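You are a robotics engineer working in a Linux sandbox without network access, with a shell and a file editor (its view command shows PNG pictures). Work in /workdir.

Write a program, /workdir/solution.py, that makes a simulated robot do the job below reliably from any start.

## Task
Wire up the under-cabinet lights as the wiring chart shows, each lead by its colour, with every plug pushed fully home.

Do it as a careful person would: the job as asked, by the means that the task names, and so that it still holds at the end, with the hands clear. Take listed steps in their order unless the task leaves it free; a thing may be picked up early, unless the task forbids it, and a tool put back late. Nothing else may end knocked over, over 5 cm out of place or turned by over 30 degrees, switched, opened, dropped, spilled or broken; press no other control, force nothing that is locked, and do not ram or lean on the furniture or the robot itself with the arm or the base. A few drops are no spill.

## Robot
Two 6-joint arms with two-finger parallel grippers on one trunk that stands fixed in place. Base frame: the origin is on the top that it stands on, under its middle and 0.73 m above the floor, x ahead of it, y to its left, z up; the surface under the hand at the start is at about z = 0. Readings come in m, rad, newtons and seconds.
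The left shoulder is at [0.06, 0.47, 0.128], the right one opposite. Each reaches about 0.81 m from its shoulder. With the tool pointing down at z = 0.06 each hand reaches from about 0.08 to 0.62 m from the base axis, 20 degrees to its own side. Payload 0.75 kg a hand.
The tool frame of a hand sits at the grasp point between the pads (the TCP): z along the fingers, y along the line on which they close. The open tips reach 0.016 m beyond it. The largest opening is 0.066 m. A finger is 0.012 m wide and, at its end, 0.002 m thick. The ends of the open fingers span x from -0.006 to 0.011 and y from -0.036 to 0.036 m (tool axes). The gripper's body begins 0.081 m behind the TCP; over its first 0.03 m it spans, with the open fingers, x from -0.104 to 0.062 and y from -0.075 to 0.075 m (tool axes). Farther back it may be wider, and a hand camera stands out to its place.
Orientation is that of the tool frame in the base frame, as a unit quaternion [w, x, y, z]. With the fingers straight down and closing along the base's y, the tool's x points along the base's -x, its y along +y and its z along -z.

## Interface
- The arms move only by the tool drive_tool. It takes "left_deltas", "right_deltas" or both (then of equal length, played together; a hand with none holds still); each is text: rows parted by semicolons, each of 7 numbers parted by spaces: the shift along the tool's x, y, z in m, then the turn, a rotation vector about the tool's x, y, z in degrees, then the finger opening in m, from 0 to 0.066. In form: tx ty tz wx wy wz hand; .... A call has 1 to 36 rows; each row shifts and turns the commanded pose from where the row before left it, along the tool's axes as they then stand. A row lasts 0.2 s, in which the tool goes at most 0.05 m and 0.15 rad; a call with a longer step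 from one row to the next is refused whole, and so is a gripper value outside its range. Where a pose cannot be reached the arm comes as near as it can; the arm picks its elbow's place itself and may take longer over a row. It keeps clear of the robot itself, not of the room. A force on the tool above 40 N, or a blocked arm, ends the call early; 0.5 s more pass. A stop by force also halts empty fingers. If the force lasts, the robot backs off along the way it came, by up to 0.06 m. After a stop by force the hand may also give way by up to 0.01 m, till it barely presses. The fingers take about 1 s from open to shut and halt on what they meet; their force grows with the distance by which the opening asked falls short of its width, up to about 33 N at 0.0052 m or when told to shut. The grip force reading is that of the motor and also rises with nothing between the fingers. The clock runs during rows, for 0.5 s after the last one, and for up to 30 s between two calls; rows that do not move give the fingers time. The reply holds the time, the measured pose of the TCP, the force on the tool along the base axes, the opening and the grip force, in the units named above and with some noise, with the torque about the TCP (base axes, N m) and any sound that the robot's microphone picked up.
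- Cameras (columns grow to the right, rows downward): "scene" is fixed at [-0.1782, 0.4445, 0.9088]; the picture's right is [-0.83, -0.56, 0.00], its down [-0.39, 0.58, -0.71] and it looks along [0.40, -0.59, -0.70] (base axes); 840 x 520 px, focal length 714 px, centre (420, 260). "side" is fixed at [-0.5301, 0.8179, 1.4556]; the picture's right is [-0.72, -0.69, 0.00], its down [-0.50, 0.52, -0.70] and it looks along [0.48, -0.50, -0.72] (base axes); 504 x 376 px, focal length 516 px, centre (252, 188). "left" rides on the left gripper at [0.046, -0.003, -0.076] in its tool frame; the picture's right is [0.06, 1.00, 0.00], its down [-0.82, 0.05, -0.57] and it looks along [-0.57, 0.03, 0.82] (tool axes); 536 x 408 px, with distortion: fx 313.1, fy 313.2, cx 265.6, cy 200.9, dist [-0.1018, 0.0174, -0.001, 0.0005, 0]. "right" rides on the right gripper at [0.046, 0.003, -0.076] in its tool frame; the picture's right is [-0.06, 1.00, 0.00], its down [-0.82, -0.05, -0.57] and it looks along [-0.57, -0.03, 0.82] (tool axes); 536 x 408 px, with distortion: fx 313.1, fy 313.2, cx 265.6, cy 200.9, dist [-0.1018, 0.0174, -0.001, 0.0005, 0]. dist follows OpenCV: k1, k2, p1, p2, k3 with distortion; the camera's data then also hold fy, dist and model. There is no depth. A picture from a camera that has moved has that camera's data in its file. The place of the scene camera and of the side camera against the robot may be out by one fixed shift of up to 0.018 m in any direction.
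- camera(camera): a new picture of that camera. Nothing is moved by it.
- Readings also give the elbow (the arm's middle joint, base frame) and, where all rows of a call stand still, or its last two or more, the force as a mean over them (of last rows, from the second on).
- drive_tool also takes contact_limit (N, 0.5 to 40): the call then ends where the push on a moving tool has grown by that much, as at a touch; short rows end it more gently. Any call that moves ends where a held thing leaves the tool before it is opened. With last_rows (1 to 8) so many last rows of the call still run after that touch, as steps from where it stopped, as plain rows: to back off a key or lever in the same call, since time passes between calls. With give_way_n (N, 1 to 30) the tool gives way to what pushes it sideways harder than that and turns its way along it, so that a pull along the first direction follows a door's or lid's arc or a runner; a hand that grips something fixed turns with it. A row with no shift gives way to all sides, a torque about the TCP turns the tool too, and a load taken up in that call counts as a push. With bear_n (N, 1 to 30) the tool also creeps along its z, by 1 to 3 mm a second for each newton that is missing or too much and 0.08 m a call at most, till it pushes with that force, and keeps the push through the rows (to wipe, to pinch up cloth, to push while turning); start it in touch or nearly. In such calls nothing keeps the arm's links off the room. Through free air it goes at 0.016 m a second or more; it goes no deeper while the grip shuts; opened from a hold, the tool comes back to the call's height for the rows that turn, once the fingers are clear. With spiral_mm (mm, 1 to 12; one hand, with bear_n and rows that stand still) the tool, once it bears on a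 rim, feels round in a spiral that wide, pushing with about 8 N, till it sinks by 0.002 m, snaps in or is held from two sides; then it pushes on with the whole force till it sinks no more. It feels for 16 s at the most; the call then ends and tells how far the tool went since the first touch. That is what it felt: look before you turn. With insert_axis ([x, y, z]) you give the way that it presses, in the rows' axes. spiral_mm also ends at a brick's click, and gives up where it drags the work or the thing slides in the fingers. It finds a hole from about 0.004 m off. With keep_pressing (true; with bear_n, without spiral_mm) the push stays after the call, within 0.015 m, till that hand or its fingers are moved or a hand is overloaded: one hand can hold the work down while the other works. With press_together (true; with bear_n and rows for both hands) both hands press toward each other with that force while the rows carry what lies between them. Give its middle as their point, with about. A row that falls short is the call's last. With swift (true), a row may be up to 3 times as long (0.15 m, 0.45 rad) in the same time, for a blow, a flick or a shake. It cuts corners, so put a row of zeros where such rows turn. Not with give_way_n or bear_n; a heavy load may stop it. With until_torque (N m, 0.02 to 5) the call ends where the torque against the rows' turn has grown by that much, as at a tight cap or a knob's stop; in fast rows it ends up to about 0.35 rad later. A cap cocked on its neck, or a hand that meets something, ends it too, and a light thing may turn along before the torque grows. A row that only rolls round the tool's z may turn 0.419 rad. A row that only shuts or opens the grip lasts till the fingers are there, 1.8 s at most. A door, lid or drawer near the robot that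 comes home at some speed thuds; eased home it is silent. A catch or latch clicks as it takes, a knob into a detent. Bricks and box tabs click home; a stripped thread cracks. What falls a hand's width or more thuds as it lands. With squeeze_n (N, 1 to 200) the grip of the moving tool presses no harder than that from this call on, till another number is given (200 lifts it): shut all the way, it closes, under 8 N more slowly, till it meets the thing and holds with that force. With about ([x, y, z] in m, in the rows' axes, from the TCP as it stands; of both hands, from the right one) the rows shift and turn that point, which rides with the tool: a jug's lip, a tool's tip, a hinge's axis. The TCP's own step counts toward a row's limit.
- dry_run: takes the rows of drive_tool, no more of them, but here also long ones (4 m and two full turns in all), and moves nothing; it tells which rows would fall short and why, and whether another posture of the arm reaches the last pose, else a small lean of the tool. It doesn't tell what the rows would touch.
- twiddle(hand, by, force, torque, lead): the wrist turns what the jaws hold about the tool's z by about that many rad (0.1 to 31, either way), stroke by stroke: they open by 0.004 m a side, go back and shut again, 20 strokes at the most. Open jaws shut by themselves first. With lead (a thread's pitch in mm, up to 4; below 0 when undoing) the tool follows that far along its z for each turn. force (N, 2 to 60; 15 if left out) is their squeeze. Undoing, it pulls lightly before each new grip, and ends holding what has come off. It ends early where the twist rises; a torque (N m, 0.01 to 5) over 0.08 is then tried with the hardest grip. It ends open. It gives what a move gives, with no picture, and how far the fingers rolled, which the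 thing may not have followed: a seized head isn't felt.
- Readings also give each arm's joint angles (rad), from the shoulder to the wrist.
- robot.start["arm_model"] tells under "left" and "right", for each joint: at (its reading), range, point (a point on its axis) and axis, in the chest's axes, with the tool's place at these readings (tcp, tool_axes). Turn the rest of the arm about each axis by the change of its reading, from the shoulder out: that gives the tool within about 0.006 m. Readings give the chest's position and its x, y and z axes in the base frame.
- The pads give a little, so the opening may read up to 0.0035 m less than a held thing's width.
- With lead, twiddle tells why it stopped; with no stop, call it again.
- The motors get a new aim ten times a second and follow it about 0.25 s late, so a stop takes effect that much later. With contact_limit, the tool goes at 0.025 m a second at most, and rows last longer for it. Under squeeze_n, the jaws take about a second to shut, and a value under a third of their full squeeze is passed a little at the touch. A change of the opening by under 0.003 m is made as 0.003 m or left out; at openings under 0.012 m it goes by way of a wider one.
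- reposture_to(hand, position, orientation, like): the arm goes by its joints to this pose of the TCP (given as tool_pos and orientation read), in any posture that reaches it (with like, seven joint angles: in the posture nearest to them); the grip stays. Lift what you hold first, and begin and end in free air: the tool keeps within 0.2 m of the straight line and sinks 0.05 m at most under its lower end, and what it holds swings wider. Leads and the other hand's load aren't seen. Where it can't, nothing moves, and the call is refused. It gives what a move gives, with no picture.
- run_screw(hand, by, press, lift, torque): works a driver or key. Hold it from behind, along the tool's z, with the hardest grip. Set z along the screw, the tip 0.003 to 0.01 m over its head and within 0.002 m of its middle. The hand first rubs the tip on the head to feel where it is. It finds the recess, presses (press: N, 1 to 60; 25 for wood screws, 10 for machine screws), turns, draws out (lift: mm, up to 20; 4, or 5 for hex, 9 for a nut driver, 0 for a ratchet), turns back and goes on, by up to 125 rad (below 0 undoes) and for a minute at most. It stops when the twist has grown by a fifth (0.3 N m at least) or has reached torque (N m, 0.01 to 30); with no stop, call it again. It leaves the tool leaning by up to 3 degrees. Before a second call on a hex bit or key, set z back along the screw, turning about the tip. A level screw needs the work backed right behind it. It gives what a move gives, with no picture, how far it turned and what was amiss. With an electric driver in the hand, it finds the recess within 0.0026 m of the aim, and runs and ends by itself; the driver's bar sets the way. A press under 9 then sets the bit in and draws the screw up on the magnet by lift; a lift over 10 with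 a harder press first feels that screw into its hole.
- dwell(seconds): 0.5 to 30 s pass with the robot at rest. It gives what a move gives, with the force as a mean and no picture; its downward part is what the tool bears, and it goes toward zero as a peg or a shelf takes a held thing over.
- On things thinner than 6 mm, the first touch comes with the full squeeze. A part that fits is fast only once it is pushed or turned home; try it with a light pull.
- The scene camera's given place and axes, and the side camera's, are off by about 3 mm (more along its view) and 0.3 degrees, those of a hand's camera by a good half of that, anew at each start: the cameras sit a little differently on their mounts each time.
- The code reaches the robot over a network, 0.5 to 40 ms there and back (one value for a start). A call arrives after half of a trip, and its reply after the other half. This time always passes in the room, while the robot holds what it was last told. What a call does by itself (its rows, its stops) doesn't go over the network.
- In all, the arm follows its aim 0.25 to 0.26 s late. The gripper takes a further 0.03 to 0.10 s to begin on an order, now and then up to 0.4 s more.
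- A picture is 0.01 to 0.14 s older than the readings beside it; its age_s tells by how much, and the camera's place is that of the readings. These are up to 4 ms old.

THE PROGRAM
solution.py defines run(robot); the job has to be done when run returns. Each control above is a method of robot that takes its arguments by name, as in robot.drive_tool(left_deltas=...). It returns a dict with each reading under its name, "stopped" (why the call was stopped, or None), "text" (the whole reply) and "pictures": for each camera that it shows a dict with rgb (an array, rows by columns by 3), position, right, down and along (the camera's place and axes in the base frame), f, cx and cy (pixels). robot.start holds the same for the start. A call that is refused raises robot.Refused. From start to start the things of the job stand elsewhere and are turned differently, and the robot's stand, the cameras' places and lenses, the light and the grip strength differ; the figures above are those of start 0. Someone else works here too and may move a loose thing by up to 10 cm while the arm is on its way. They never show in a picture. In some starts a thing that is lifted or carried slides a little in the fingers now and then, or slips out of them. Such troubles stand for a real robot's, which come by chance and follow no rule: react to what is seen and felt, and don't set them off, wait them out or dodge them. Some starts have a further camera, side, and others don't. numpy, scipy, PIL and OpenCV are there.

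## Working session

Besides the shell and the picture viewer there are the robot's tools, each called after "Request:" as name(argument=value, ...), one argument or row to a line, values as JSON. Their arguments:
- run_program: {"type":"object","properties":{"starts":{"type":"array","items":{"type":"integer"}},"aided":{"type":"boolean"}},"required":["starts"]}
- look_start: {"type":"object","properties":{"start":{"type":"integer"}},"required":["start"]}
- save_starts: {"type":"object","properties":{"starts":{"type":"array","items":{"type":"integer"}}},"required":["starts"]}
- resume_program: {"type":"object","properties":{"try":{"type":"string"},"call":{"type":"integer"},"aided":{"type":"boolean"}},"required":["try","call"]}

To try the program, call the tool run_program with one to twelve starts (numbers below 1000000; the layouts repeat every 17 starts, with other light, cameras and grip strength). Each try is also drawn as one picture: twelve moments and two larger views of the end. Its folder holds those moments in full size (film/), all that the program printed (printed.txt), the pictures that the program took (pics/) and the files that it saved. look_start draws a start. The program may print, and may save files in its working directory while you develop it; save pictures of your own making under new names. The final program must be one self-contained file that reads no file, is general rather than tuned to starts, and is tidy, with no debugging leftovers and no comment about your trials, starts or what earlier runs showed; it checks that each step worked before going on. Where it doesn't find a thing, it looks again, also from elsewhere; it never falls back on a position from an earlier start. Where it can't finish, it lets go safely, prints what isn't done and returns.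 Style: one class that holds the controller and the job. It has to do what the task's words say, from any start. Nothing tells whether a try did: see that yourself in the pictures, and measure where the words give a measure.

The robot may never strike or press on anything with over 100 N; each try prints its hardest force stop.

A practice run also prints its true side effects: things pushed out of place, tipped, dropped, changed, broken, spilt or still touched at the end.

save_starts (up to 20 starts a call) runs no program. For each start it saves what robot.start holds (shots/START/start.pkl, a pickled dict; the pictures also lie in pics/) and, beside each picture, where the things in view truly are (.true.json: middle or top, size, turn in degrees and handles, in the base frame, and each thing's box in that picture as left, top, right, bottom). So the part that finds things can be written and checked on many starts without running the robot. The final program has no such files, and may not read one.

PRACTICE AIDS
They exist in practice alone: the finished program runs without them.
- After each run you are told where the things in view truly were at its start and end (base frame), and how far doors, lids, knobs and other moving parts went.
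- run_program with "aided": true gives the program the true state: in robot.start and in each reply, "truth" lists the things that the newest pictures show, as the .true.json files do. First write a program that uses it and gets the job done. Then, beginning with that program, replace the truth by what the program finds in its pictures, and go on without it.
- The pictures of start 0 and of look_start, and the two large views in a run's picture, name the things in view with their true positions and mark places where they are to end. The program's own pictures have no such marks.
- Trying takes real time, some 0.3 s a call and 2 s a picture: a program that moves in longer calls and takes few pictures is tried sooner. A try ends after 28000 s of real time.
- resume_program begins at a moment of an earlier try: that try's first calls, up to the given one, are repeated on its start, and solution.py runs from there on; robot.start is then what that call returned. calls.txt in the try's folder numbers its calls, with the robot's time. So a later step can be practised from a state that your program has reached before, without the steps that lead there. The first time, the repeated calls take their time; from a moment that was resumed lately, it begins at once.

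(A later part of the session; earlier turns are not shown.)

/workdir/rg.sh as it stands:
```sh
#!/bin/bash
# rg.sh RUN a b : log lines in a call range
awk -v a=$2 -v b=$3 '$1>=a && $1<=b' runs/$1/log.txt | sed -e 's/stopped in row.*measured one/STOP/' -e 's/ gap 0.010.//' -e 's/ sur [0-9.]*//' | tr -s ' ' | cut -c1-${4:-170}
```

Request:
run_program(
  starts=[1003,1004,1005,1006,1007,1008,1009,1010,1011,1012,1013,1018],
)

```text
start 1003: the program ran to its end; ended at 924 s after 666 calls; force stops 0; side effects: none; picture: runs/019_start1003/film.png
truly, at the start (base frame, m): black lead middle [0.325, -0.023, 0.003]; black plug middle [0.41, -0.026, 0.006], turned -127.0 degrees; black plug middle [0.379, -0.068, 0.006], turned -127.0 degrees; white lead middle [0.236, 0.062, 0.003]; white plug middle [0.317, 0.058, 0.006], turned -112.0 degrees; white plug middle [0.298, 0.01, 0.006], turned -112.0 degrees; red lead middle [0.261, -0.553, 0.002]; red plug middle [0.355, -0.49, 0.006], turned -69.0 degrees; red plug middle [0.373, -0.538, 0.006], turned -69.0 degrees; blue lead middle [0.3, -0.232, 0.002]; blue plug middle [0.4, -0.191, 0.006], turned -74.0 degrees; blue plug middle [0.414, -0.241, 0.006], turned -74.0 degrees; yellow lead middle [0.209, -0.288, 0.002]; yellow plug middle [0.321, -0.278, 0.006], turned -98.0 degrees; yellow plug middle [0.314, -0.33, 0.006], turned -98.0 degrees; hot water header middle [0.409, 0.527, 0.026], turned -90.0 degrees
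truly, at the end (base frame, m): black lead middle [0.371, -0.01, 0.015]; black plug middle [0.441, 0.045, 0.026], turned -90.0 degrees; black plug middle [0.441, -0.03, 0.026], turned -90.0 degrees; white lead middle [0.366, -0.104, 0.015]; white plug middle [0.441, -0.07, 0.026], turned -90.0 degrees; white plug middle [0.441, -0.132, 0.026], turned -90.0 degrees; red lead middle [0.352, -0.294, 0.011]; red plug middle [0.441, -0.172, 0.026], turned -89.0 degrees; red plug middle [0.441, -0.417, 0.026], turned -91.0 degrees; blue lead middle [0.335, -0.262, 0.012]; blue plug middle [0.441, -0.212, 0.026], turned -90.0 degrees; blue plug middle [0.441, -0.325, 0.026], turned -90.0 degrees; yellow lead middle [0.355, -0.379, 0.013]; yellow plug middle [0.441, -0.252, 0.026], turned -89.0 degrees; yellow plug middle [0.441, -0.509, 0.026], turned -90.0 degrees; blue handled valve middle [0.314, 0.3, 0.03], turned -102.0 degrees

start 1004: the program ran to its end; ended at 912 s after 668 calls; force stops 0; side effects: none; picture: runs/019_start1004/film.png
truly, at the start (base frame, m): black lead middle [0.25, -0.155, 0.003]; black plug middle [0.298, -0.09, 0.006], turned -55.0 degrees; black plug middle [0.328, -0.133, 0.006], turned -55.0 degrees; white lead middle [0.301, 0.067, 0.003]; white plug middle [0.381, 0.06, 0.006], turned -114.0 degrees; white plug middle [0.36, 0.012, 0.006], turned -114.0 degrees; red lead middle [0.286, -0.456, 0.002]; red plug middle [0.389, -0.412, 0.006], turned -80.0 degrees; red plug middle [0.398, -0.463, 0.006], turned -80.0 degrees; blue lead middle [0.309, -0.111, 0.005]; blue plug middle [0.418, -0.083, 0.006], turned -93.0 degrees; blue plug middle [0.415, -0.135, 0.006], turned -93.0 degrees; yellow lead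 middle [0.215, -0.306, 0.002]; yellow plug middle [0.326, -0.325, 0.006], turned -113.0 degrees; yellow plug middle [0.305, -0.373, 0.006], turned -113.0 degrees; hot water header middle [0.409, 0.527, 0.026], turned -90.0 degrees
truly, at the end (base frame, m): black lead middle [0.367, 0.007, 0.014]; black plug middle [0.441, 0.045, 0.026], turned -90.0 degrees; black plug middle [0.441, -0.03, 0.026], turned -90.0 degrees; white lead middle [0.365, -0.101, 0.017]; white plug middle [0.441, -0.07, 0.026], turned -90.0 degrees; white plug middle [0.441, -0.132, 0.026], turned -90.0 degrees; red lead middle [0.352, -0.294, 0.011]; red plug middle [0.441, -0.172, 0.026], turned -89.0 degrees; red plug middle [0.441, -0.417, 0.026], turned -90.0 degrees; blue lead middle [0.335, -0.272, 0.013]; blue plug middle [0.441, -0.212, 0.026], turned -90.0 degrees; blue plug middle [0.441, -0.325, 0.026], turned -90.0 degrees; yellow lead middle [0.355, -0.38, 0.013]; yellow plug middle [0.441, -0.252, 0.026], turned -90.0 degrees; yellow plug middle [0.441, -0.509, 0.026], turned -90.0 degrees; blue handled valve middle [0.314, 0.3, 0.03], turned -102.0 degrees

start 1005: the program ran to its end; ended at 769 s after 583 calls; force stops 0; side effects: none; picture: runs/019_start1005/film.png
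truly, at the start (base frame, m): black lead middle [0.307, -0.127, 0.003]; black plug middle [0.381, -0.095, 0.006], turned -85.0 degrees; black plug middle [0.385, -0.147, 0.006], turned -85.0 degrees; white lead middle [0.19, 0.023, 0.003]; white plug middle [0.271, 0.032, 0.006], turned -102.0 degrees; white plug middle [0.26, -0.019, 0.006], turned -102.0 degrees; red lead middle [0.271, -0.542, 0.002]; red plug middle [0.367, -0.482, 0.006], turned -72.0 degrees; red plug middle [0.384, -0.531, 0.006], turned -72.0 degrees; blue lead middle [0.257, -0.19, 0.002]; blue plug middle [0.365, -0.221, 0.006], turned -120.0 degrees; blue plug middle [0.339, -0.266, 0.006], turned -120.0 degrees; yellow lead middle [0.317, -0.249, 0.003]; yellow plug middle [0.43, -0.25, 0.006], turned -104.0 degrees; yellow plug middle [0.417, -0.3, 0.006], turned -104.0 degrees; hot water header middle [0.409, 0.527, 0.026], turned -90.0 degrees
truly, at the end (base frame, m): black lead middle [0.366, 0.009, 0.016]; black plug middle [0.441, 0.045, 0.026], turned -90.0 degrees; black plug middle [0.441, -0.03, 0.026], turned -90.0 degrees; white lead middle [0.366, -0.103, 0.015]; white plug middle [0.441, -0.07, 0.026], turned -90.0 degrees; white plug middle [0.441, -0.132, 0.026], turned -90.0 degrees; red lead middle [0.352, -0.294, 0.011]; red plug middle [0.441, -0.172, 0.026], turned -89.0 degrees; red plug middle [0.441, -0.417, 0.026], turned -91.0 degrees; blue lead middle [0.334, -0.27, 0.013]; blue plug middle [0.441, -0.212, 0.026], turned -90.0 degrees; blue plug middle [0.441, -0.325, 0.026], turned -90.0 degrees; yellow lead middle [0.355, -0.38, 0.012]; yellow plug middle [0.441, -0.252, 0.026], turned -89.0 degrees; yellow plug middle [0.441, -0.509, 0.026], turned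 -90.0 degrees; blue handled valve middle [0.314, 0.3, 0.03], turned -102.0 degrees

start 1006: the program ran to its end; ended at 974 s after 719 calls; force stops 0; side effects: none; picture: runs/019_start1006/film.png
truly, at the start (base frame, m): black lead middle [0.325, 0.018, 0.003]; black plug middle [0.401, 0.045, 0.006], turned -89.0 degrees; black plug middle [0.402, -0.007, 0.006], turned -89.0 degrees; white lead middle [0.347, 0.132, 0.003]; white plug middle [0.427, 0.145, 0.006], turned -99.0 degrees; white plug middle [0.418, 0.094, 0.006], turned -99.0 degrees; red lead middle [0.294, -0.458, 0.002]; red plug middle [0.405, -0.438, 0.006], turned -93.0 degrees; red plug middle [0.403, -0.49, 0.006], turned -93.0 degrees; blue lead middle [0.279, -0.25, 0.002]; blue plug middle [0.355, -0.167, 0.006], turned -56.0 degrees; blue plug middle [0.384, -0.21, 0.006], turned -56.0 degrees; yellow lead middle [0.287, -0.351, 0.002]; yellow plug middle [0.371, -0.276, 0.006], turned -62.0 degrees; yellow plug middle [0.396, -0.321, 0.006], turned -62.0 degrees; copper hammer arrester middle [0.465, 0.349, 0.05], turned -90.0 degrees
truly, at the end (base frame, m): black lead middle [0.366, 0.057, 0.017]; black plug middle [0.441, 0.095, 0.026], turned -90.0 degrees; black plug middle [0.441, 0.02, 0.026], turned -89.0 degrees; white lead middle [0.365, -0.052, 0.017]; white plug middle [0.441, -0.02, 0.026], turned -90.0 degrees; white plug middle [0.441, -0.082, 0.026], turned -90.0 degrees; red lead middle [0.352, -0.244, 0.011]; red plug middle [0.441, -0.122, 0.026], turned -89.0 degrees; red plug middle [0.441, -0.367, 0.026], turned -90.0 degrees; blue lead middle [0.334, -0.22, 0.012]; blue plug middle [0.441, -0.162, 0.026], turned -90.0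 degrees; blue plug middle [0.441, -0.275, 0.026], turned -90.0 degrees; yellow lead middle [0.355, -0.331, 0.013]; yellow plug middle [0.441, -0.202, 0.026], turned -90.0 degrees; yellow plug middle [0.441, -0.459, 0.026], turned -91.0 degrees; blue handled valve middle [0.314, 0.35, 0.03], turned -102.0 degrees

start 1007: the program ran to its end; ended at 863 s after 668 calls; force stops 0; side effects: none; picture: runs/019_start1007/film.png
truly, at the start (base frame, m): black lead middle [0.316, -0.098, 0.003]; black plug middle [0.392, -0.069, 0.006], turned -88.0 degrees; black plug middle [0.394, -0.121, 0.006], turned -88.0 degrees; white lead middle [0.345, -0.009, 0.003]; white plug middle [0.423, 0.013, 0.006], turned -93.0 degrees; white plug middle [0.421, -0.039, 0.006], turned -93.0 degrees; red lead middle [0.319, -0.572, 0.002]; red plug middle [0.394, -0.488, 0.006], turned -55.0 degrees; red plug middle [0.424, -0.53, 0.006], turned -55.0 degrees; blue lead middle [0.257, -0.232, 0.002]; blue plug middle [0.364, -0.214, 0.006], turned -86.0 degrees; blue plug middle [0.367, -0.266, 0.006], turned -86.0 degrees; yellow lead middle [0.195, -0.322, 0.002]; yellow plug middle [0.296, -0.273, 0.006], turned -77.0 degrees; yellow plug middle [0.307, -0.324, 0.006], turned -77.0 degrees; hot water header middle [0.409, 0.527, 0.026], turned -90.0 degrees
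truly, at the end (base frame, m): black lead middle [0.366, 0.007, 0.016]; black plug middle [0.441, 0.045, 0.026], turned -90.0 degrees; black plug middle [0.441, -0.03, 0.026], turned -90.0 degrees; white lead middle [0.368, -0.097, 0.014]; white plug middle [0.441, -0.07, 0.026], turned -90.0 degrees; white plug middle [0.441, -0.132, 0.026], turned -90.0 degrees; red lead middle [0.352, -0.293, 0.011]; red plug middle [0.441, -0.172, 0.026], turned -90.0 degrees; red plug middle [0.441, -0.417, 0.026], turned -91.0 degrees; blue lead middle [0.335, -0.259, 0.013]; blue plug middle [0.441, -0.212, 0.026], turned -91.0 degrees; blue plug middle [0.441, -0.325, 0.026], turned -90.0 degrees; yellow lead middle [0.355, -0.38, 0.012]; yellow plug middle [0.441, -0.252, 0.026], turned -89.0 degrees; yellow plug middle [0.441, -0.509, 0.026], turned -90.0 degrees; blue handled valve middle [0.314, 0.3, 0.03], turned -102.0 degrees

start 1008: the program ran to its end; ended at 967 s after 727 calls; force stops 0; side effects: none; picture: runs/019_start1008/film.png
truly, at the start (base frame, m): black lead middle [0.274, -0.059, 0.003]; black plug middle [0.349, -0.088, 0.006], turned -130.0 degrees; black plug middle [0.316, -0.128, 0.006], turned -130.0 degrees; white lead middle [0.303, 0.092, 0.003]; white plug middle [0.381, 0.115, 0.006], turned -92.0 degrees; white plug middle [0.379, 0.063, 0.006], turned -92.0 degrees; red lead middle [0.278, -0.453, 0.002]; red plug middle [0.386, -0.42, 0.006], turned -86.0 degrees; red plug middle [0.389, -0.472, 0.006], turned -86.0 degrees; blue lead middle [0.269, -0.163, 0.002]; blue plug middle [0.379, -0.186, 0.006], turned -115.0 degrees; blue plug middle [0.357, -0.233, 0.006], turned -115.0 degrees; yellow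 lead middle [0.301, -0.321, 0.002]; yellow plug middle [0.406, -0.279, 0.006], turned -81.0 degrees; yellow plug middle [0.413, -0.33, 0.006], turned -81.0 degrees; hot water header middle [0.409, 0.527, 0.026], turned -90.0 degrees
truly, at the end (base frame, m): black lead middle [0.366, 0.008, 0.015]; black plug middle [0.441, 0.045, 0.026], turned -90.0 degrees; black plug middle [0.441, -0.03, 0.026], turned -90.0 degrees; white lead middle [0.366, -0.103, 0.016]; white plug middle [0.441, -0.07, 0.026], turned -90.0 degrees; white plug middle [0.441, -0.132, 0.026], turned -90.0 degrees; red lead middle [0.352, -0.294, 0.011]; red plug middle [0.441, -0.172, 0.026], turned -89.0 degrees; red plug middle [0.441, -0.417, 0.026], turned -90.0 degrees; blue lead middle [0.334, -0.27, 0.012]; blue plug middle [0.441, -0.212, 0.026], turned -90.0 degrees; blue plug middle [0.441, -0.325, 0.026], turned -90.0 degrees; yellow lead middle [0.355, -0.38, 0.012]; yellow plug middle [0.441, -0.252, 0.026], turned -89.0 degrees; yellow plug middle [0.441, -0.509, 0.026], turned -90.0 degrees; blue handled valve middle [0.314, 0.3, 0.03], turned -102.0 degrees
Trouble: the fingers have missed the white plug

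start 1009: the program ran to its end; ended at 1153 s after 830 calls; force stops 0; side effects: none; picture: runs/019_start1009/film.png
truly, at the start (base frame, m): black lead middle [0.312, -0.049, 0.003]; black plug middle [0.392, -0.035, 0.006], turned -98.0 degrees; black plug middle [0.384, -0.086, 0.006], turned -98.0 degrees; white lead middle [0.299, 0.047, 0.003]; white plug middle [0.364, 0.095, 0.006], turned -73.0 degrees; white plug middle [0.38, 0.045, 0.006], turned -73.0 degrees; red lead middle [0.218, -0.34, 0.003]; red plug middle [0.328, -0.37, 0.006], turned -117.0 degrees; red plug middle [0.3, -0.415, 0.006], turned -117.0 degrees; blue lead middle [0.273, -0.12, 0.002]; blue plug middle [0.384, -0.136, 0.006], turned -112.0 degrees; blue plug middle [0.365, -0.184, 0.006], turned -112.0 degrees; yellow lead middle [0.21, -0.263, 0.003]; yellow plug middle [0.317, -0.225, 0.006], turned -82.0 degrees; yellow plug middle [0.321, -0.276, 0.006], turned -84.0 degrees; copper hammer arrester middle [0.465, 0.349, 0.05], turned -90.0 degrees
truly, at the end (base frame, m): black lead middle [0.366, 0.058, 0.017]; black plug middle [0.441, 0.095, 0.026], turned -90.0 degrees; black plug middle [0.441, 0.02, 0.026], turned -90.0 degrees; white lead middle [0.367, -0.049, 0.014]; white plug middle [0.441, -0.02, 0.027], turned -90.0 degrees; white plug middle [0.441, -0.082, 0.026], turned -90.0 degrees; red lead middle [0.353, -0.241, 0.01]; red plug middle [0.441, -0.122, 0.026], turned -90.0 degrees; red plug middle [0.441, -0.367, 0.026], turned -90.0 degrees; blue lead middle [0.352, -0.208, 0.018]; blue plug middle [0.441, -0.162, 0.026], turned 90.0 degrees; blue plug middle [0.441, -0.275, 0.026], turned -91.0 degrees; yellow lead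 middle [0.356, -0.33, 0.012]; yellow plug middle [0.441, -0.202, 0.026], turned -90.0 degrees; yellow plug middle [0.441, -0.459, 0.026], turned -90.0 degrees; blue handled valve middle [0.314, 0.35, 0.03], turned -102.0 degrees
Trouble: the fingers hold more than the white plug
Trouble: the fingers hold more than the white plug

start 1010: the program ran to its end; ended at 1049 s after 754 calls; force stops 0; side effects: none; picture: runs/019_start1010/film.png
truly, at the start (base frame, m): black lead middle [0.244, -0.17, 0.003]; black plug middle [0.324, -0.155, 0.006], turned -98.0 degrees; black plug middle [0.316, -0.207, 0.006], turned -98.0 degrees; white lead middle [0.315, -0.065, 0.003]; white plug middle [0.387, -0.029, 0.006], turned -82.0 degrees; white plug middle [0.394, -0.081, 0.006], turned -82.0 degrees; red lead middle [0.296, -0.478, 0.002]; red plug middle [0.391, -0.417, 0.006], turned -71.0 degrees; red plug middle [0.408, -0.466, 0.006], turned -71.0 degrees; blue lead middle [0.318, -0.183, 0.004]; blue plug middle [0.416, -0.137, 0.006], turned -74.0 degrees; blue plug middle [0.43, -0.187, 0.006], turned -74.0 degrees; yellow lead middle [0.301, -0.321, 0.002]; yellow plug middle [0.413, -0.315, 0.006], turned -100.0 degrees; yellow plug middle [0.404, -0.366, 0.006], turned -100.0 degrees; hot water header middle [0.409, 0.527, 0.026], turned -90.0 degrees
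truly, at the end (base frame, m): black lead middle [0.366, 0.007, 0.017]; black plug middle [0.441, 0.045, 0.026], turned -90.0 degrees; black plug middle [0.441, -0.03, 0.026], turned -90.0 degrees; white lead middle [0.365, -0.102, 0.017]; white plug middle [0.441, -0.07, 0.026], turned -90.0 degrees; white plug middle [0.441, -0.132, 0.026], turned -90.0 degrees; red lead middle [0.352, -0.294, 0.011]; red plug middle [0.441, -0.172, 0.026], turned -89.0 degrees; red plug middle [0.441, -0.417, 0.026], turned -90.0 degrees; blue lead middle [0.335, -0.265, 0.013]; blue plug middle [0.441, -0.212, 0.026], turned -90.0 degrees; blue plug middle [0.441, -0.325, 0.026], turned -90.0 degrees; yellow lead middle [0.355, -0.38, 0.013]; yellow plug middle [0.441, -0.252, 0.026], turned -89.0 degrees; yellow plug middle [0.441, -0.509, 0.026], turned -90.0 degrees; blue handled valve middle [0.314, 0.3, 0.03], turned -102.0 degrees

start 1011: the program ran to its end; ended at 959 s after 714 calls; force stops 0; side effects: none; picture: runs/019_start1011/film.png
truly, at the start (base frame, m): black lead middle [0.292, -0.007, 0.003]; black plug middle [0.37, -0.03, 0.006], turned -125.0 degrees; black plug middle [0.34, -0.072, 0.006], turned -125.0 degrees; white lead middle [0.344, 0.089, 0.003]; white plug middle [0.425, 0.09, 0.006], turned -108.0 degrees; white plug middle [0.409, 0.04, 0.006], turned -108.0 degrees; red lead middle [0.304, -0.429, 0.002]; red plug middle [0.407, -0.476, 0.006], turned -128.0 degrees; red plug middle [0.376, -0.517, 0.006], turned -128.0 degrees; blue lead middle [0.276, -0.163, 0.002]; blue plug middle [0.388, -0.152, 0.006], turned -98.0 degrees; blue plug middle [0.381, -0.203, 0.006], turned -98.0 degrees; yellow lead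 middle [0.314, -0.245, 0.002]; yellow plug middle [0.426, -0.25, 0.006], turned -106.0 degrees; yellow plug middle [0.412, -0.3, 0.006], turned -106.0 degrees; hot water header middle [0.409, 0.527, 0.026], turned -90.0 degrees
truly, at the end (base frame, m): black lead middle [0.366, 0.008, 0.017]; black plug middle [0.441, 0.045, 0.026], turned -90.0 degrees; black plug middle [0.441, -0.03, 0.026], turned -91.0 degrees; white lead middle [0.366, -0.103, 0.015]; white plug middle [0.441, -0.07, 0.026], turned -90.0 degrees; white plug middle [0.441, -0.132, 0.026], turned -90.0 degrees; red lead middle [0.352, -0.294, 0.011]; red plug middle [0.441, -0.172, 0.026], turned -90.0 degrees; red plug middle [0.441, -0.417, 0.026], turned -90.0 degrees; blue lead middle [0.334, -0.27, 0.012]; blue plug middle [0.441, -0.212, 0.026], turned -90.0 degrees; blue plug middle [0.441, -0.325, 0.026], turned -90.0 degrees; yellow lead middle [0.355, -0.38, 0.012]; yellow plug middle [0.441, -0.252, 0.026], turned -89.0 degrees; yellow plug middle [0.441, -0.509, 0.026], turned -90.0 degrees; blue handled valve middle [0.389, 0.298, 0.03], turned -86.0 degrees

start 1012: the program ran to its end; ended at 960 s after 728 calls; force stops 0; side effects: none; picture: runs/019_start1012/film.png
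truly, at the start (base frame, m): black lead middle [0.35, -0.084, 0.003]; black plug middle [0.426, -0.058, 0.006], turned -90.0 degrees; black plug middle [0.426, -0.11, 0.006], turned -90.0 degrees; white lead middle [0.281, 0.033, 0.003]; white plug middle [0.353, 0.071, 0.006], turned -81.0 degrees; white plug middle [0.361, 0.019, 0.006], turned -81.0 degrees; red lead middle [0.322, -0.391, 0.002]; red plug middle [0.428, -0.431, 0.006], turned -116.0 degrees; red plug middle [0.398, -0.471, 0.006], turned -126.0 degrees; blue lead middle [0.268, -0.235, 0.002]; blue plug middle [0.337, -0.146, 0.006], turned -51.0 degrees; blue plug middle [0.369, -0.186, 0.006], turned -51.0 degrees; yellow lead middle [0.283, -0.317, 0.003]; yellow plug middle [0.386, -0.282, 0.006], turned -81.0 degrees; yellow plug middle [0.396, -0.315, 0.006], turned -82.0 degrees; hot water header middle [0.409, 0.527, 0.026], turned -90.0 degrees
truly, at the end (base frame, m): black lead middle [0.366, 0.008, 0.015]; black plug middle [0.441, 0.045, 0.026], turned -90.0 degrees; black plug middle [0.441, -0.03, 0.026], turned -90.0 degrees; white lead middle [0.365, -0.101, 0.017]; white plug middle [0.441, -0.07, 0.026], turned -90.0 degrees; white plug middle [0.441, -0.132, 0.026], turned -90.0 degrees; red lead middle [0.352, -0.294, 0.011]; red plug middle [0.441, -0.172, 0.026], turned -90.0 degrees; red plug middle [0.441, -0.417, 0.026], turned -90.0 degrees; blue lead middle [0.334, -0.27, 0.012]; blue plug middle [0.441, -0.212, 0.026], turned -90.0 degrees; blue plug middle [0.441, -0.325, 0.026], turned -90.0 degrees; yellow lead middle [0.355, -0.381, 0.012]; yellow plug middle [0.441, -0.252, 0.026], turned -90.0 degrees; yellow plug middle [0.441, -0.509, 0.026], turned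 -91.0 degrees; blue handled valve middle [0.314, 0.3, 0.03], turned -102.0 degrees

start 1013: the program ran to its end; ended at 1249 s after 916 calls; force stops 2, the hardest at 60 N; side effects: none; picture: runs/019_start1013/film.png
truly, at the start (base frame, m): black lead middle [0.24, -0.087, 0.003]; black plug middle [0.319, -0.105, 0.006], turned -122.0 degrees; black plug middle [0.292, -0.149, 0.006], turned -122.0 degrees; white lead middle [0.259, 0.029, 0.003]; white plug middle [0.34, 0.025, 0.006], turned -111.0 degrees; white plug middle [0.321, -0.024, 0.006], turned -111.0 degrees; red lead middle [0.297, -0.57, 0.002]; red plug middle [0.377, -0.491, 0.006], turned -59.0 degrees; red plug middle [0.404, -0.535, 0.006], turned -59.0 degrees; blue lead middle [0.328, -0.156, 0.002]; blue plug middle [0.402, -0.065, 0.006], turned -78.0 degrees; blue plug middle [0.413, -0.116, 0.006], turned -78.0 degrees; yellow lead middle [0.189, -0.324, 0.002]; yellow plug middle [0.297, -0.294, 0.006], turned -88.0 degrees; yellow plug middle [0.299, -0.346, 0.006], turned -88.0 degrees; hot water header middle [0.409, 0.527, 0.026], turned -90.0 degrees
truly, at the end (base frame, m): black lead middle [0.366, 0.008, 0.018]; black plug middle [0.441, 0.045, 0.026], turned -90.0 degrees; black plug middle [0.441, -0.03, 0.026], turned -90.0 degrees; white lead middle [0.365, -0.101, 0.016]; white plug middle [0.441, -0.07, 0.026], turned -90.0 degrees; white plug middle [0.441, -0.132, 0.026], turned -90.0 degrees; red lead middle [0.352, -0.294, 0.011]; red plug middle [0.441, -0.172, 0.026], turned -89.0 degrees; red plug middle [0.441, -0.417, 0.026], turned -91.0 degrees; blue lead middle [0.341, -0.295, 0.012]; blue plug middle [0.441, -0.212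, 0.026], turned -90.0 degrees; blue plug middle [0.441, -0.325, 0.026], turned -90.0 degrees; yellow lead middle [0.357, -0.381, 0.012]; yellow plug middle [0.441, -0.252, 0.026], turned -89.0 degrees; yellow plug middle [0.441, -0.509, 0.026], turned -91.0 degrees; blue handled valve middle [0.314, 0.3, 0.03], turned -102.0 degrees
Trouble: stopped in row 2 (right hand): the force on the tool passed its limit at 57 N (the readings are from after the stop); the commanded pose is now the measured one

start 1018: the program ran to its end; ended at 1108 s after 821 calls; force stops 0; side effects: none; picture: runs/019_start1018/film.png
truly, at the start (base frame, m): black lead middle [0.318, -0.082, 0.003]; black plug middle [0.399, -0.08, 0.006], turned -108.0 degrees; black plug middle [0.384, -0.13, 0.006], turned -107.0 degrees; white lead middle [0.214, -0.01, 0.003]; white plug middle [0.281, 0.035, 0.006], turned -75.0 degrees; white plug middle [0.294, -0.015, 0.006], turned -75.0 degrees; red lead middle [0.321, -0.416, 0.003]; red plug middle [0.429, -0.441, 0.006], turned -119.0 degrees; red plug middle [0.408, -0.491, 0.006], turned -115.0 degrees; blue lead middle [0.325, -0.135, 0.003]; blue plug middle [0.428, -0.179, 0.006], turned -127.0 degrees; blue plug middle [0.397, -0.221, 0.006], turned -127.0 degrees; yellow lead middle [0.268, -0.399, 0.005]; yellow plug middle [0.353, -0.323, 0.006], turned -60.0 degrees; yellow plug middle [0.376, -0.373, 0.006], turned -63.0 degrees; hot water header middle [0.409, 0.527, 0.026], turned -90.0 degrees
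truly, at the end (base frame, m): black lead middle [0.366, 0.008, 0.016]; black plug middle [0.441, 0.045, 0.026], turned -90.0 degrees; black plug middle [0.441, -0.03, 0.026], turned -90.0 degrees; white lead middle [0.365, -0.101, 0.017]; white plug middle [0.441, -0.07, 0.026], turned -90.0 degrees; white plug middle [0.441, -0.132, 0.026], turned -90.0 degrees; red lead middle [0.352, -0.294, 0.012]; red plug middle [0.441, -0.172, 0.026], turned -90.0 degrees; red plug middle [0.441, -0.417, 0.026], turned -90.0 degrees; blue lead middle [0.334, -0.27, 0.013]; blue plug middle [0.441, -0.212, 0.026], turned -90.0 degrees; blue plug middle [0.441, -0.325, 0.026], turned -90.0 degrees; yellow lead middle [0.356, -0.379, 0.013]; yellow plug middle [0.441, -0.252, 0.026], turned -89.0 degrees; yellow plug middle [0.441, -0.509, 0.026], turned -91.0 degrees; blue handled valve middle [0.314, 0.3, 0.03], turned -102.0 degrees
```

View /workdir/runs/019_start1013/film.png

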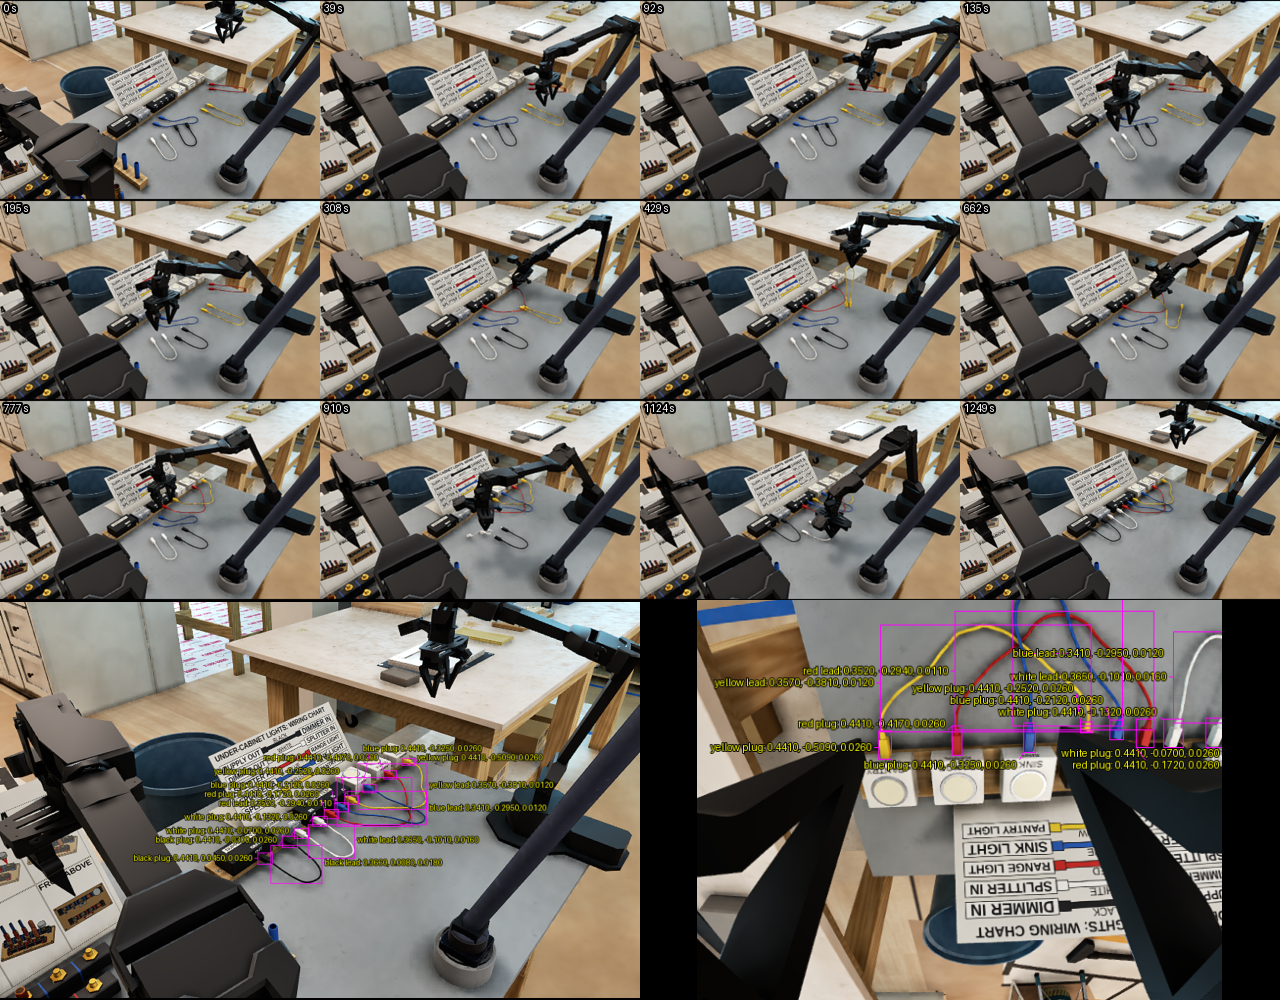

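```bash
cd /workdir; cp solution.py solution_v8_final.py; ls runs/019_start1013 runs/019_start1013/pics | head -30; ls runs/019_start1013/pics | wc -l; head -5 runs/019_start1013/calls.txt | cut -c1-250; grep -n -i "stop" runs/019_start1013/calls.txt | cut -c1-250 | head; cat runs/019_start1013/printed.txt
```

```text
runs/019_start1013:
calls.txt
film
film.png
pics
printed.txt
solution.py

runs/019_start1013/pics:
000_left.json
000_left.png
000_right.json
000_right.png
000_scene.json
000_scene.png
000_side.json
000_side.png
004_right.json
004_right.png
006_right.json
006_right.png
009_right.json
009_right.png
011_right.json
011_right.png
014_right.json
014_right.png
017_right.json
017_right.png
020_right.json
492
1 2.0 s drive_tool
2 7.0 s drive_tool
3 7.0 s camera
4 10.3 s drive_tool
5 10.3 s camera
Trouble: stopped in row 2 (right hand): the force on the tool passed its limit at 57 N (the readings are from after the stop); the commanded pose is now the measured one
```

```bash
cd /workdir; cat dev/logger.py dev/full.py; ./rg.sh 018_start175 628 656 200
```

```text
import pickle, time
np.set_printoptions(precision=4, suppress=True, linewidth=170)
LOG = open('log.txt', 'w')
def say(*a):
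    print(*a, file=LOG, flush=True)
class Logger:
    def __init__(s, robot):
        s.r = robot; s.start = robot.start; s.Refused = robot.Refused; s.f = open('calls_000.pkl', 'wb'); s.n = 0; s.truth = robot.start.get('truth')
        pickle.dump(('start', {}, robot.start), s.f)
    def __getattr__(s, name):
        def call(**k):
            o = getattr(s.r, name)(**k); s.n += 1
            if s.n%80==0: s.f = open('calls_%03d.pkl'%(s.n//80), 'wb')
            pickle.dump((name, k, o), s.f); s.f.flush()
            if o.get('truth'): s.truth = o['truth']
            extra = [l for l in o['text'].split('\n') if not l.startswith(('left_', 'right_', 'chest', 'clock', 'left joints allow', 'right joints allow', 'stops so far'))]
            if name not in ('camera','dry_run') and (extra or o['stopped']): say('   call', s.n, name, {a: b for a, b in k.items() if 'deltas' not in a}, o['stopped'], extra)
            return o
        return call

import functools, traceback, os, re
FITS=[]; PF=[]; VIEWS=open('views.pkl','wb')
_fit=fit; _fit_plug=fit_plug
def fit(*a,**k):
    r=_fit(*a,**k); FITS.append(r); del FITS[:-5]; return r
def fit_plug(*a,**k):
    r=_fit_plug(*a,**k); PF.append(r); return r
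def mm(v): return '['+' '.join('%.1f'%(x*1e3) for x in v)+']'
def dg(v): return '['+' '.join('%.1f'%x for x in np.degrees(v))+']'
def ps(P): return '(%.0f,%.0f,%.0f)'%(P[0,3]*1e3,P[1,3]*1e3,heading(P))
def fs(f): return '%s %s sh %.2f sup %.0f'%(mm(f.state[:3]),dg(f.state[3:]),f.share,f.support)
def wrap(name,before=None,after=None):
    f=getattr(Wiring,name)
    @functools.wraps(f)
    def g(s,*a,**k):
        if before: before(s,*a,**k)
        try: o=f(s,*a,**k)
        except RuntimeError as e:
            if not hasattr(e,'said'): say(s.robot.n,'TROUBLE in',name,e); e.said=1
            raise
        if after: after(s,o,*a,**k)
        return o
    setattr(Wiring,name,g)
def a_look(s,v,arm):
    x=FITS[-1]; t=''
    if arm.held:
        t=' held '+' | '.join(fs(h) for h in PF)
        if getattr(s,'sock',None): t+=' tip '+mm(s.tip(arm,s.sock))+' ang '+dg(untwist(s.tool(arm)@arm.held.pose)[3:])
    del PF[:]
    say(s.robot.n,'  look',arm.name[0],int(v.located),'sh %.2f sup %.0f sur %.1f'%(x.share,x.support,x.surprise)+t)
    pickle.dump((s.robot.n,Record(pose=v.pose,mount=s.mount(arm),tool=s.tool(arm),base=s.base(arm.state),filled=set(s.filled),gap=arm.gap,arm=arm.name,held=arm.held and Record(**vars(arm.held)),sock=getattr(s,'sock',None))),VIEWS); VIEWS.flush()
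wrap('look',lambda s,a:PF.clear(),a_look)
def a_move(s,o,arm,*T,**k):
    say(s.robot.n,'  move',arm.name[0],'to',mm(T[-1][:3,3]),'err',mm((s.tool(arm)-T[-1])[:3,3]),'F',arm.force,'gap %.4f'%arm.gap,'sag',mm(arm.sag))
wrap('move',after=a_move)
def a_follow(s,o,arm,*a,**k):
    if getattr(s,'hauling',0): say(s.robot.n,'  haul',mm(s.tool(arm)[:3,3]),'lag',mm(backward(arm.chain,arm.command)-arm.joints),'F',arm.force,'gap %.4f'%arm.gap)
wrap('follow',after=a_follow)
wrap('haul',lambda s,*a:setattr(s,'hauling',1),lambda s,o,*a:(setattr(s,'hauling',0),o or say(s.robot.n,'SNAG'),len(a)==4 and not a[0].held and (say(s.robot.n,'TOP'),s.robot.camera(camera='scene'))))
def a_drive(s,o,arm,*a,**k):
    if getattr(s,'pushing',None) and arm.held: say(s.robot.n,'  push',o or '','tip',mm(s.tip(arm,s.sock)),'ang',dg(untwist(s.tool(arm)@arm.held.pose)[3:]),'cmd',mm((arm.command-arm.read)[:3,3]),'F',arm.force,'gap %.4f'%arm.gap)
wrap('drive',after=a_drive)
wrap('push',lambda s,*a:setattr(s,'pushing',1),lambda s,o,*a:(setattr(s,'pushing',0),say(s.robot.n,'PUSHED',a[1],a[1] in s.home)))
def mosaic(s,tag):
    t=s.table; im=np.full(t.taken.shape+(3,),128,np.float32); im[~np.isfinite(t.distance)]=90
    for c,rgb in dict(red=(0,0,255),blue=(255,0,0),yellow=(0,255,255),white=(255,255,255),black=(0,0,0)).items():
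        a=t.leads[c][...,None]; im=im*(1-a)+a*np.array(rgb)
    im=np.ascontiguousarray(im.clip(0,255).astype(np.uint8))
    for p in s.loose:
        a,b=cells(apply(p.pose,[(0,0,0),(0.03,0,0)])).round().astype(int); cv2.line(im,tuple(a.tolist()),tuple(b.tolist()),(0,255,0),1)
    cv2.imwrite('map_%04d_%s.png'%(s.robot.n,tag),im[::-1,::-1])
wrap('survey',after=lambda s,o:(mosaic(s,'s'),say(s.robot.n,'SURVEY',' '.join('%s%s%.2f'%(p.colour[:3],ps(p.pose),p.score) for p in sorted(s.loose,key=lambda p:p.colour)))))
wrap('choose',after=lambda s,o:(setattr(s,'sock',None),o[0] and say(s.robot.n,'CHOOSE',o[0].colour,ps(o[0].pose),o[1])))
def ws(w): return 'none' if w.cost==np.inf else '%s tilt %.0f %s cost %.1f crowd %.1f'%(w.arm.name,np.degrees(np.arcsin(w.hold[0,2])),mm(w.hold[:3,3]),w.cost,w.crowding)
wrap('way_to_socket',after=lambda s,w,plug,*a:say(s.robot.n,'PLAN',plug.colour,ps(plug.pose),ws(w),' '.join('%.0f/%.0f'%(100*a,100*b) for a,b in plug.clutter.values())))
wrap('way_to_shift',after=lambda s,w,plugs,cable,ideal:(mosaic(s,'d'),say(s.robot.n,'DRAW',plugs[0].colour,ps(plugs[0].pose),'cable %d ideal %.0f'%(23+4*len(cable),ideal*1e3),*((mm(w.start[:3,3]),'->',mm(w.end[:3,3]),ws(w)) if w else ('TROUBLE impossible',)))))
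wrap('restate_command',after=lambda s,o,a:say(s.robot.n,'RESYNC'))
wrap('measure_lying',after=lambda s,o,arm,plug,first:say(s.robot.n,'  lying',ps(plug.pose),'z %.1f'%(plug.pose[2,3]*1e3),' | '.join(fs(h) for h in PF)))
wrap('check_socket',after=lambda s,o,arm,sock:say(s.robot.n,'DEPTH',sock,(lambda f:'%.1f sh %.2f sup %.0f'%(10+f.state[0]*1e3,f.share,f.support))(PF[-1]),'home' if sock in s.home else 'SHORT' if sock in s.filled else 'EMPTY'))
wrap('plug_in',lambda s,arm,sock,*a:setattr(s,'sock',sock))
wrap('press_home',lambda s,sock:(setattr(s,'sock',sock),say(s.robot.n,'PRESS',sock)))
def dump(s):
    s.hauling=s.pushing=0
    pickle.dump({k:v for k,v in vars(s).items() if k not in('robot','now','table')},open('state_%d.pkl'%s.robot.n,'wb'))
wrap('next_step',dump)
wrap('hidden_plug',after=lambda s,o:say(s.robot.n,'HIDDEN',o.colour,ps(o.pose)))
for n in ('pinch_cable','wire_one','pick','look_closely','shift_clear','let_go','next_step'): wrap(n)
def run(robot):
    r=Logger(robot); t=time.process_time()
    number=int(re.findall(r'start(\d+)',os.getcwd())[-1])
    if os.path.exists('/workdir/dev/variant.py') or 'variant' in globals(): globals().get('variant',lambda n:None)(number)
    w=Wiring(r)
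    try: w.run()
    except Exception: say(traceback.format_exc()); print(traceback.format_exc()[-200:])
    r.camera(camera='scene')
    say('END',len(w.home),len(w.filled),'calls',r.n,'clock',w.now['clock'],'cpu %.0f'%(time.process_time()-t))
628 push tip [10.3 0.0 -0.1] ang [-0.2 -0.4 0.1] cmd [14.6 -12.7 5.8] F [-6. 1.3 3.5]
629 look r 1 sh 0.59 sup 48 held [0.2 -0.1 -0.2] [0.1 -1.9 0.1] sh 0.94 sup 131 tip [10.7 0.1 -0.2] ang [-0.1 -0.3 0.2]
630 push tip [10.6 0.2 -0.7] ang [-0.4 0.2 0.2] cmd [23.4 -18.7 7.8] F [-15.1 -5.1 3.4]
631 push tip [10.7 -0.0 -0.7] ang [-0.6 0.3 0.2] cmd [-2.5 4.0 0.4] F [-2.3 -3.6 3.3]
631 PUSHED splitter in True
633 move r to [-38.9 102.4 78.3] err [-0.1 0.3 1.0] F [ 6.1 7.1 -3.2] gap 0.0238 sag [-1.6 -14.6 6.3 -2.3 -12.3 4.7]
634 look r 1 sh 0.67 sup 68
634 DEPTH splitter in 9.9 sh 1.00 sup 144 home
635 move r to [-205.7 286.2 173.9] err [0.4 2.0 -1.4] F [ -6.1 -12.9 -4.1] gap 0.0660 sag [-4.1 -23.6 15.3 3.4 -20.7 0.7]
636 look r 1 sh 0.81 sup 72
636 SURVEY whi(-126,274,66)0.75
636 CHOOSE white (-126,274,66) dimmer out
637 move r to [-130.4 265.5 109.6] err [5.1 1.3 -0.3] F [ -8.6 -14.9 -2.7] gap 0.0660 sag [-1.0 -32.6 24.3 5.9 -23.7 -3.1]
638 look r 1 sh 0.91 sup 78
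638 PLAN white (-127,274,69) right tilt 25 [0.3 0.0 16.6] cost 2.0 crowd 1.2 30/3 32/6 27/0 36/10 20/0
639 move r to [-133.7 256.6 63.4] err [-1.9 -1.5 2.9] F [-4.2 -8.2 0. ] gap 0.0400 sag [-3.3 -24.7 16.4 11.6 -20.6 -6.8]
640 look r 0 sh 0.89 sup 8
640 lying (-126,272,66) z 6.8 [-1.1 -1.3 0.8] [-1.2 2.5 -3.1] sh 0.99 sup 146 | [-1.1 -1.3 0.8] [-1.2 2.5 -3.1] sh 0.99 sup 146 | [-1.2 -0.9 0.9] [4.2 2.5 -2.3] sh 0.99 sup 146
640 PLAN white (-126,272,66) right tilt 25 [0.3 0.0 16.6] cost 2.0 crowd 1.2 30/3 32/6 27/0 36/10 20/0
641 move r to [-128.9 266.4 41.9] err [0.5 -1.8 1.4] F [-5. -9.3 0.7] gap 0.0240 sag [-2.4 -19.1 8.7 13.3 -14.9 -7.5]
642 look r 0 sh 0.67 sup 3
642 lying (-126,273,66) z 6.6 [0.4 -0.0 -0.3] [-1.7 -1.1 -0.2] sh 0.99 sup 144
643 move r to [-125.7 273.5 23.1] err [-1.6 2.5 2.1] F [-1.9 -4.1 2.4] gap 0.0240 sag [-3.9 -18.3 10.5 8.3 -13.6 -8.7]
644 move r to [-125.7 273.5 23.1] err [0.6 -4.5 -3.5] F [-4. -4.6 1.9] gap 0.0240 sag [-1.4 -17.7 3.8 9.7 -14.7 0.3]
645 move r to [-125.7 273.5 23.1] err [0.2 1.2 0.2] F [-2.3 -5.7 1. ] gap 0.0240 sag [-2.3 -17.6 2.6 11.8 -9.0 -8.3]
646 TROUBLE in pick the fingers have missed the white plug
649 move r to [-133.1 259.3 66.0] err [0.2 -0.1 -0.2] F [ 6.2 10.3 -2.7] gap 0.0240 sag [-2.3 -19.0 5.4 13.0 -12.7 -10.0]
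650 move r to [-205.7 286.2 173.9] err [-1.1 2.7 0.2] F [ -5.9 -12.2 -4.4] gap 0.0655 sag [-2.9 -23.2 12.5 8.3 -13.2 -5.1]
651 look r 1 sh 0.86 sup 75
652 move r to [-190.0 180.0 180.0] err [0.6 0.0 0.7] F [ 5.3 12.4 1.3] gap 0.0655 sag [-2.8 -23.6 14.6 9.7 -14.2 -3.9]
653 look r 1 sh 0.94 sup 141
654 move r to [-190.0 30.0 180.0] err [-1.7 -0.4 2.5] F [5.7 6.9 2. ] gap 0.0655 sag [-3.7 -16.1 11.0 8.3 -11.8 -5.8]
655 look r 1 sh 0.93 sup 122
656 move r to [-190.0 -120.0 180.0] err [-2.5 1.0 2.0] F [5.8 3.7 1.3] gap 0.0655 sag [-6.7 -7.1 5.3 5.9 -6.6 -6.9]
```

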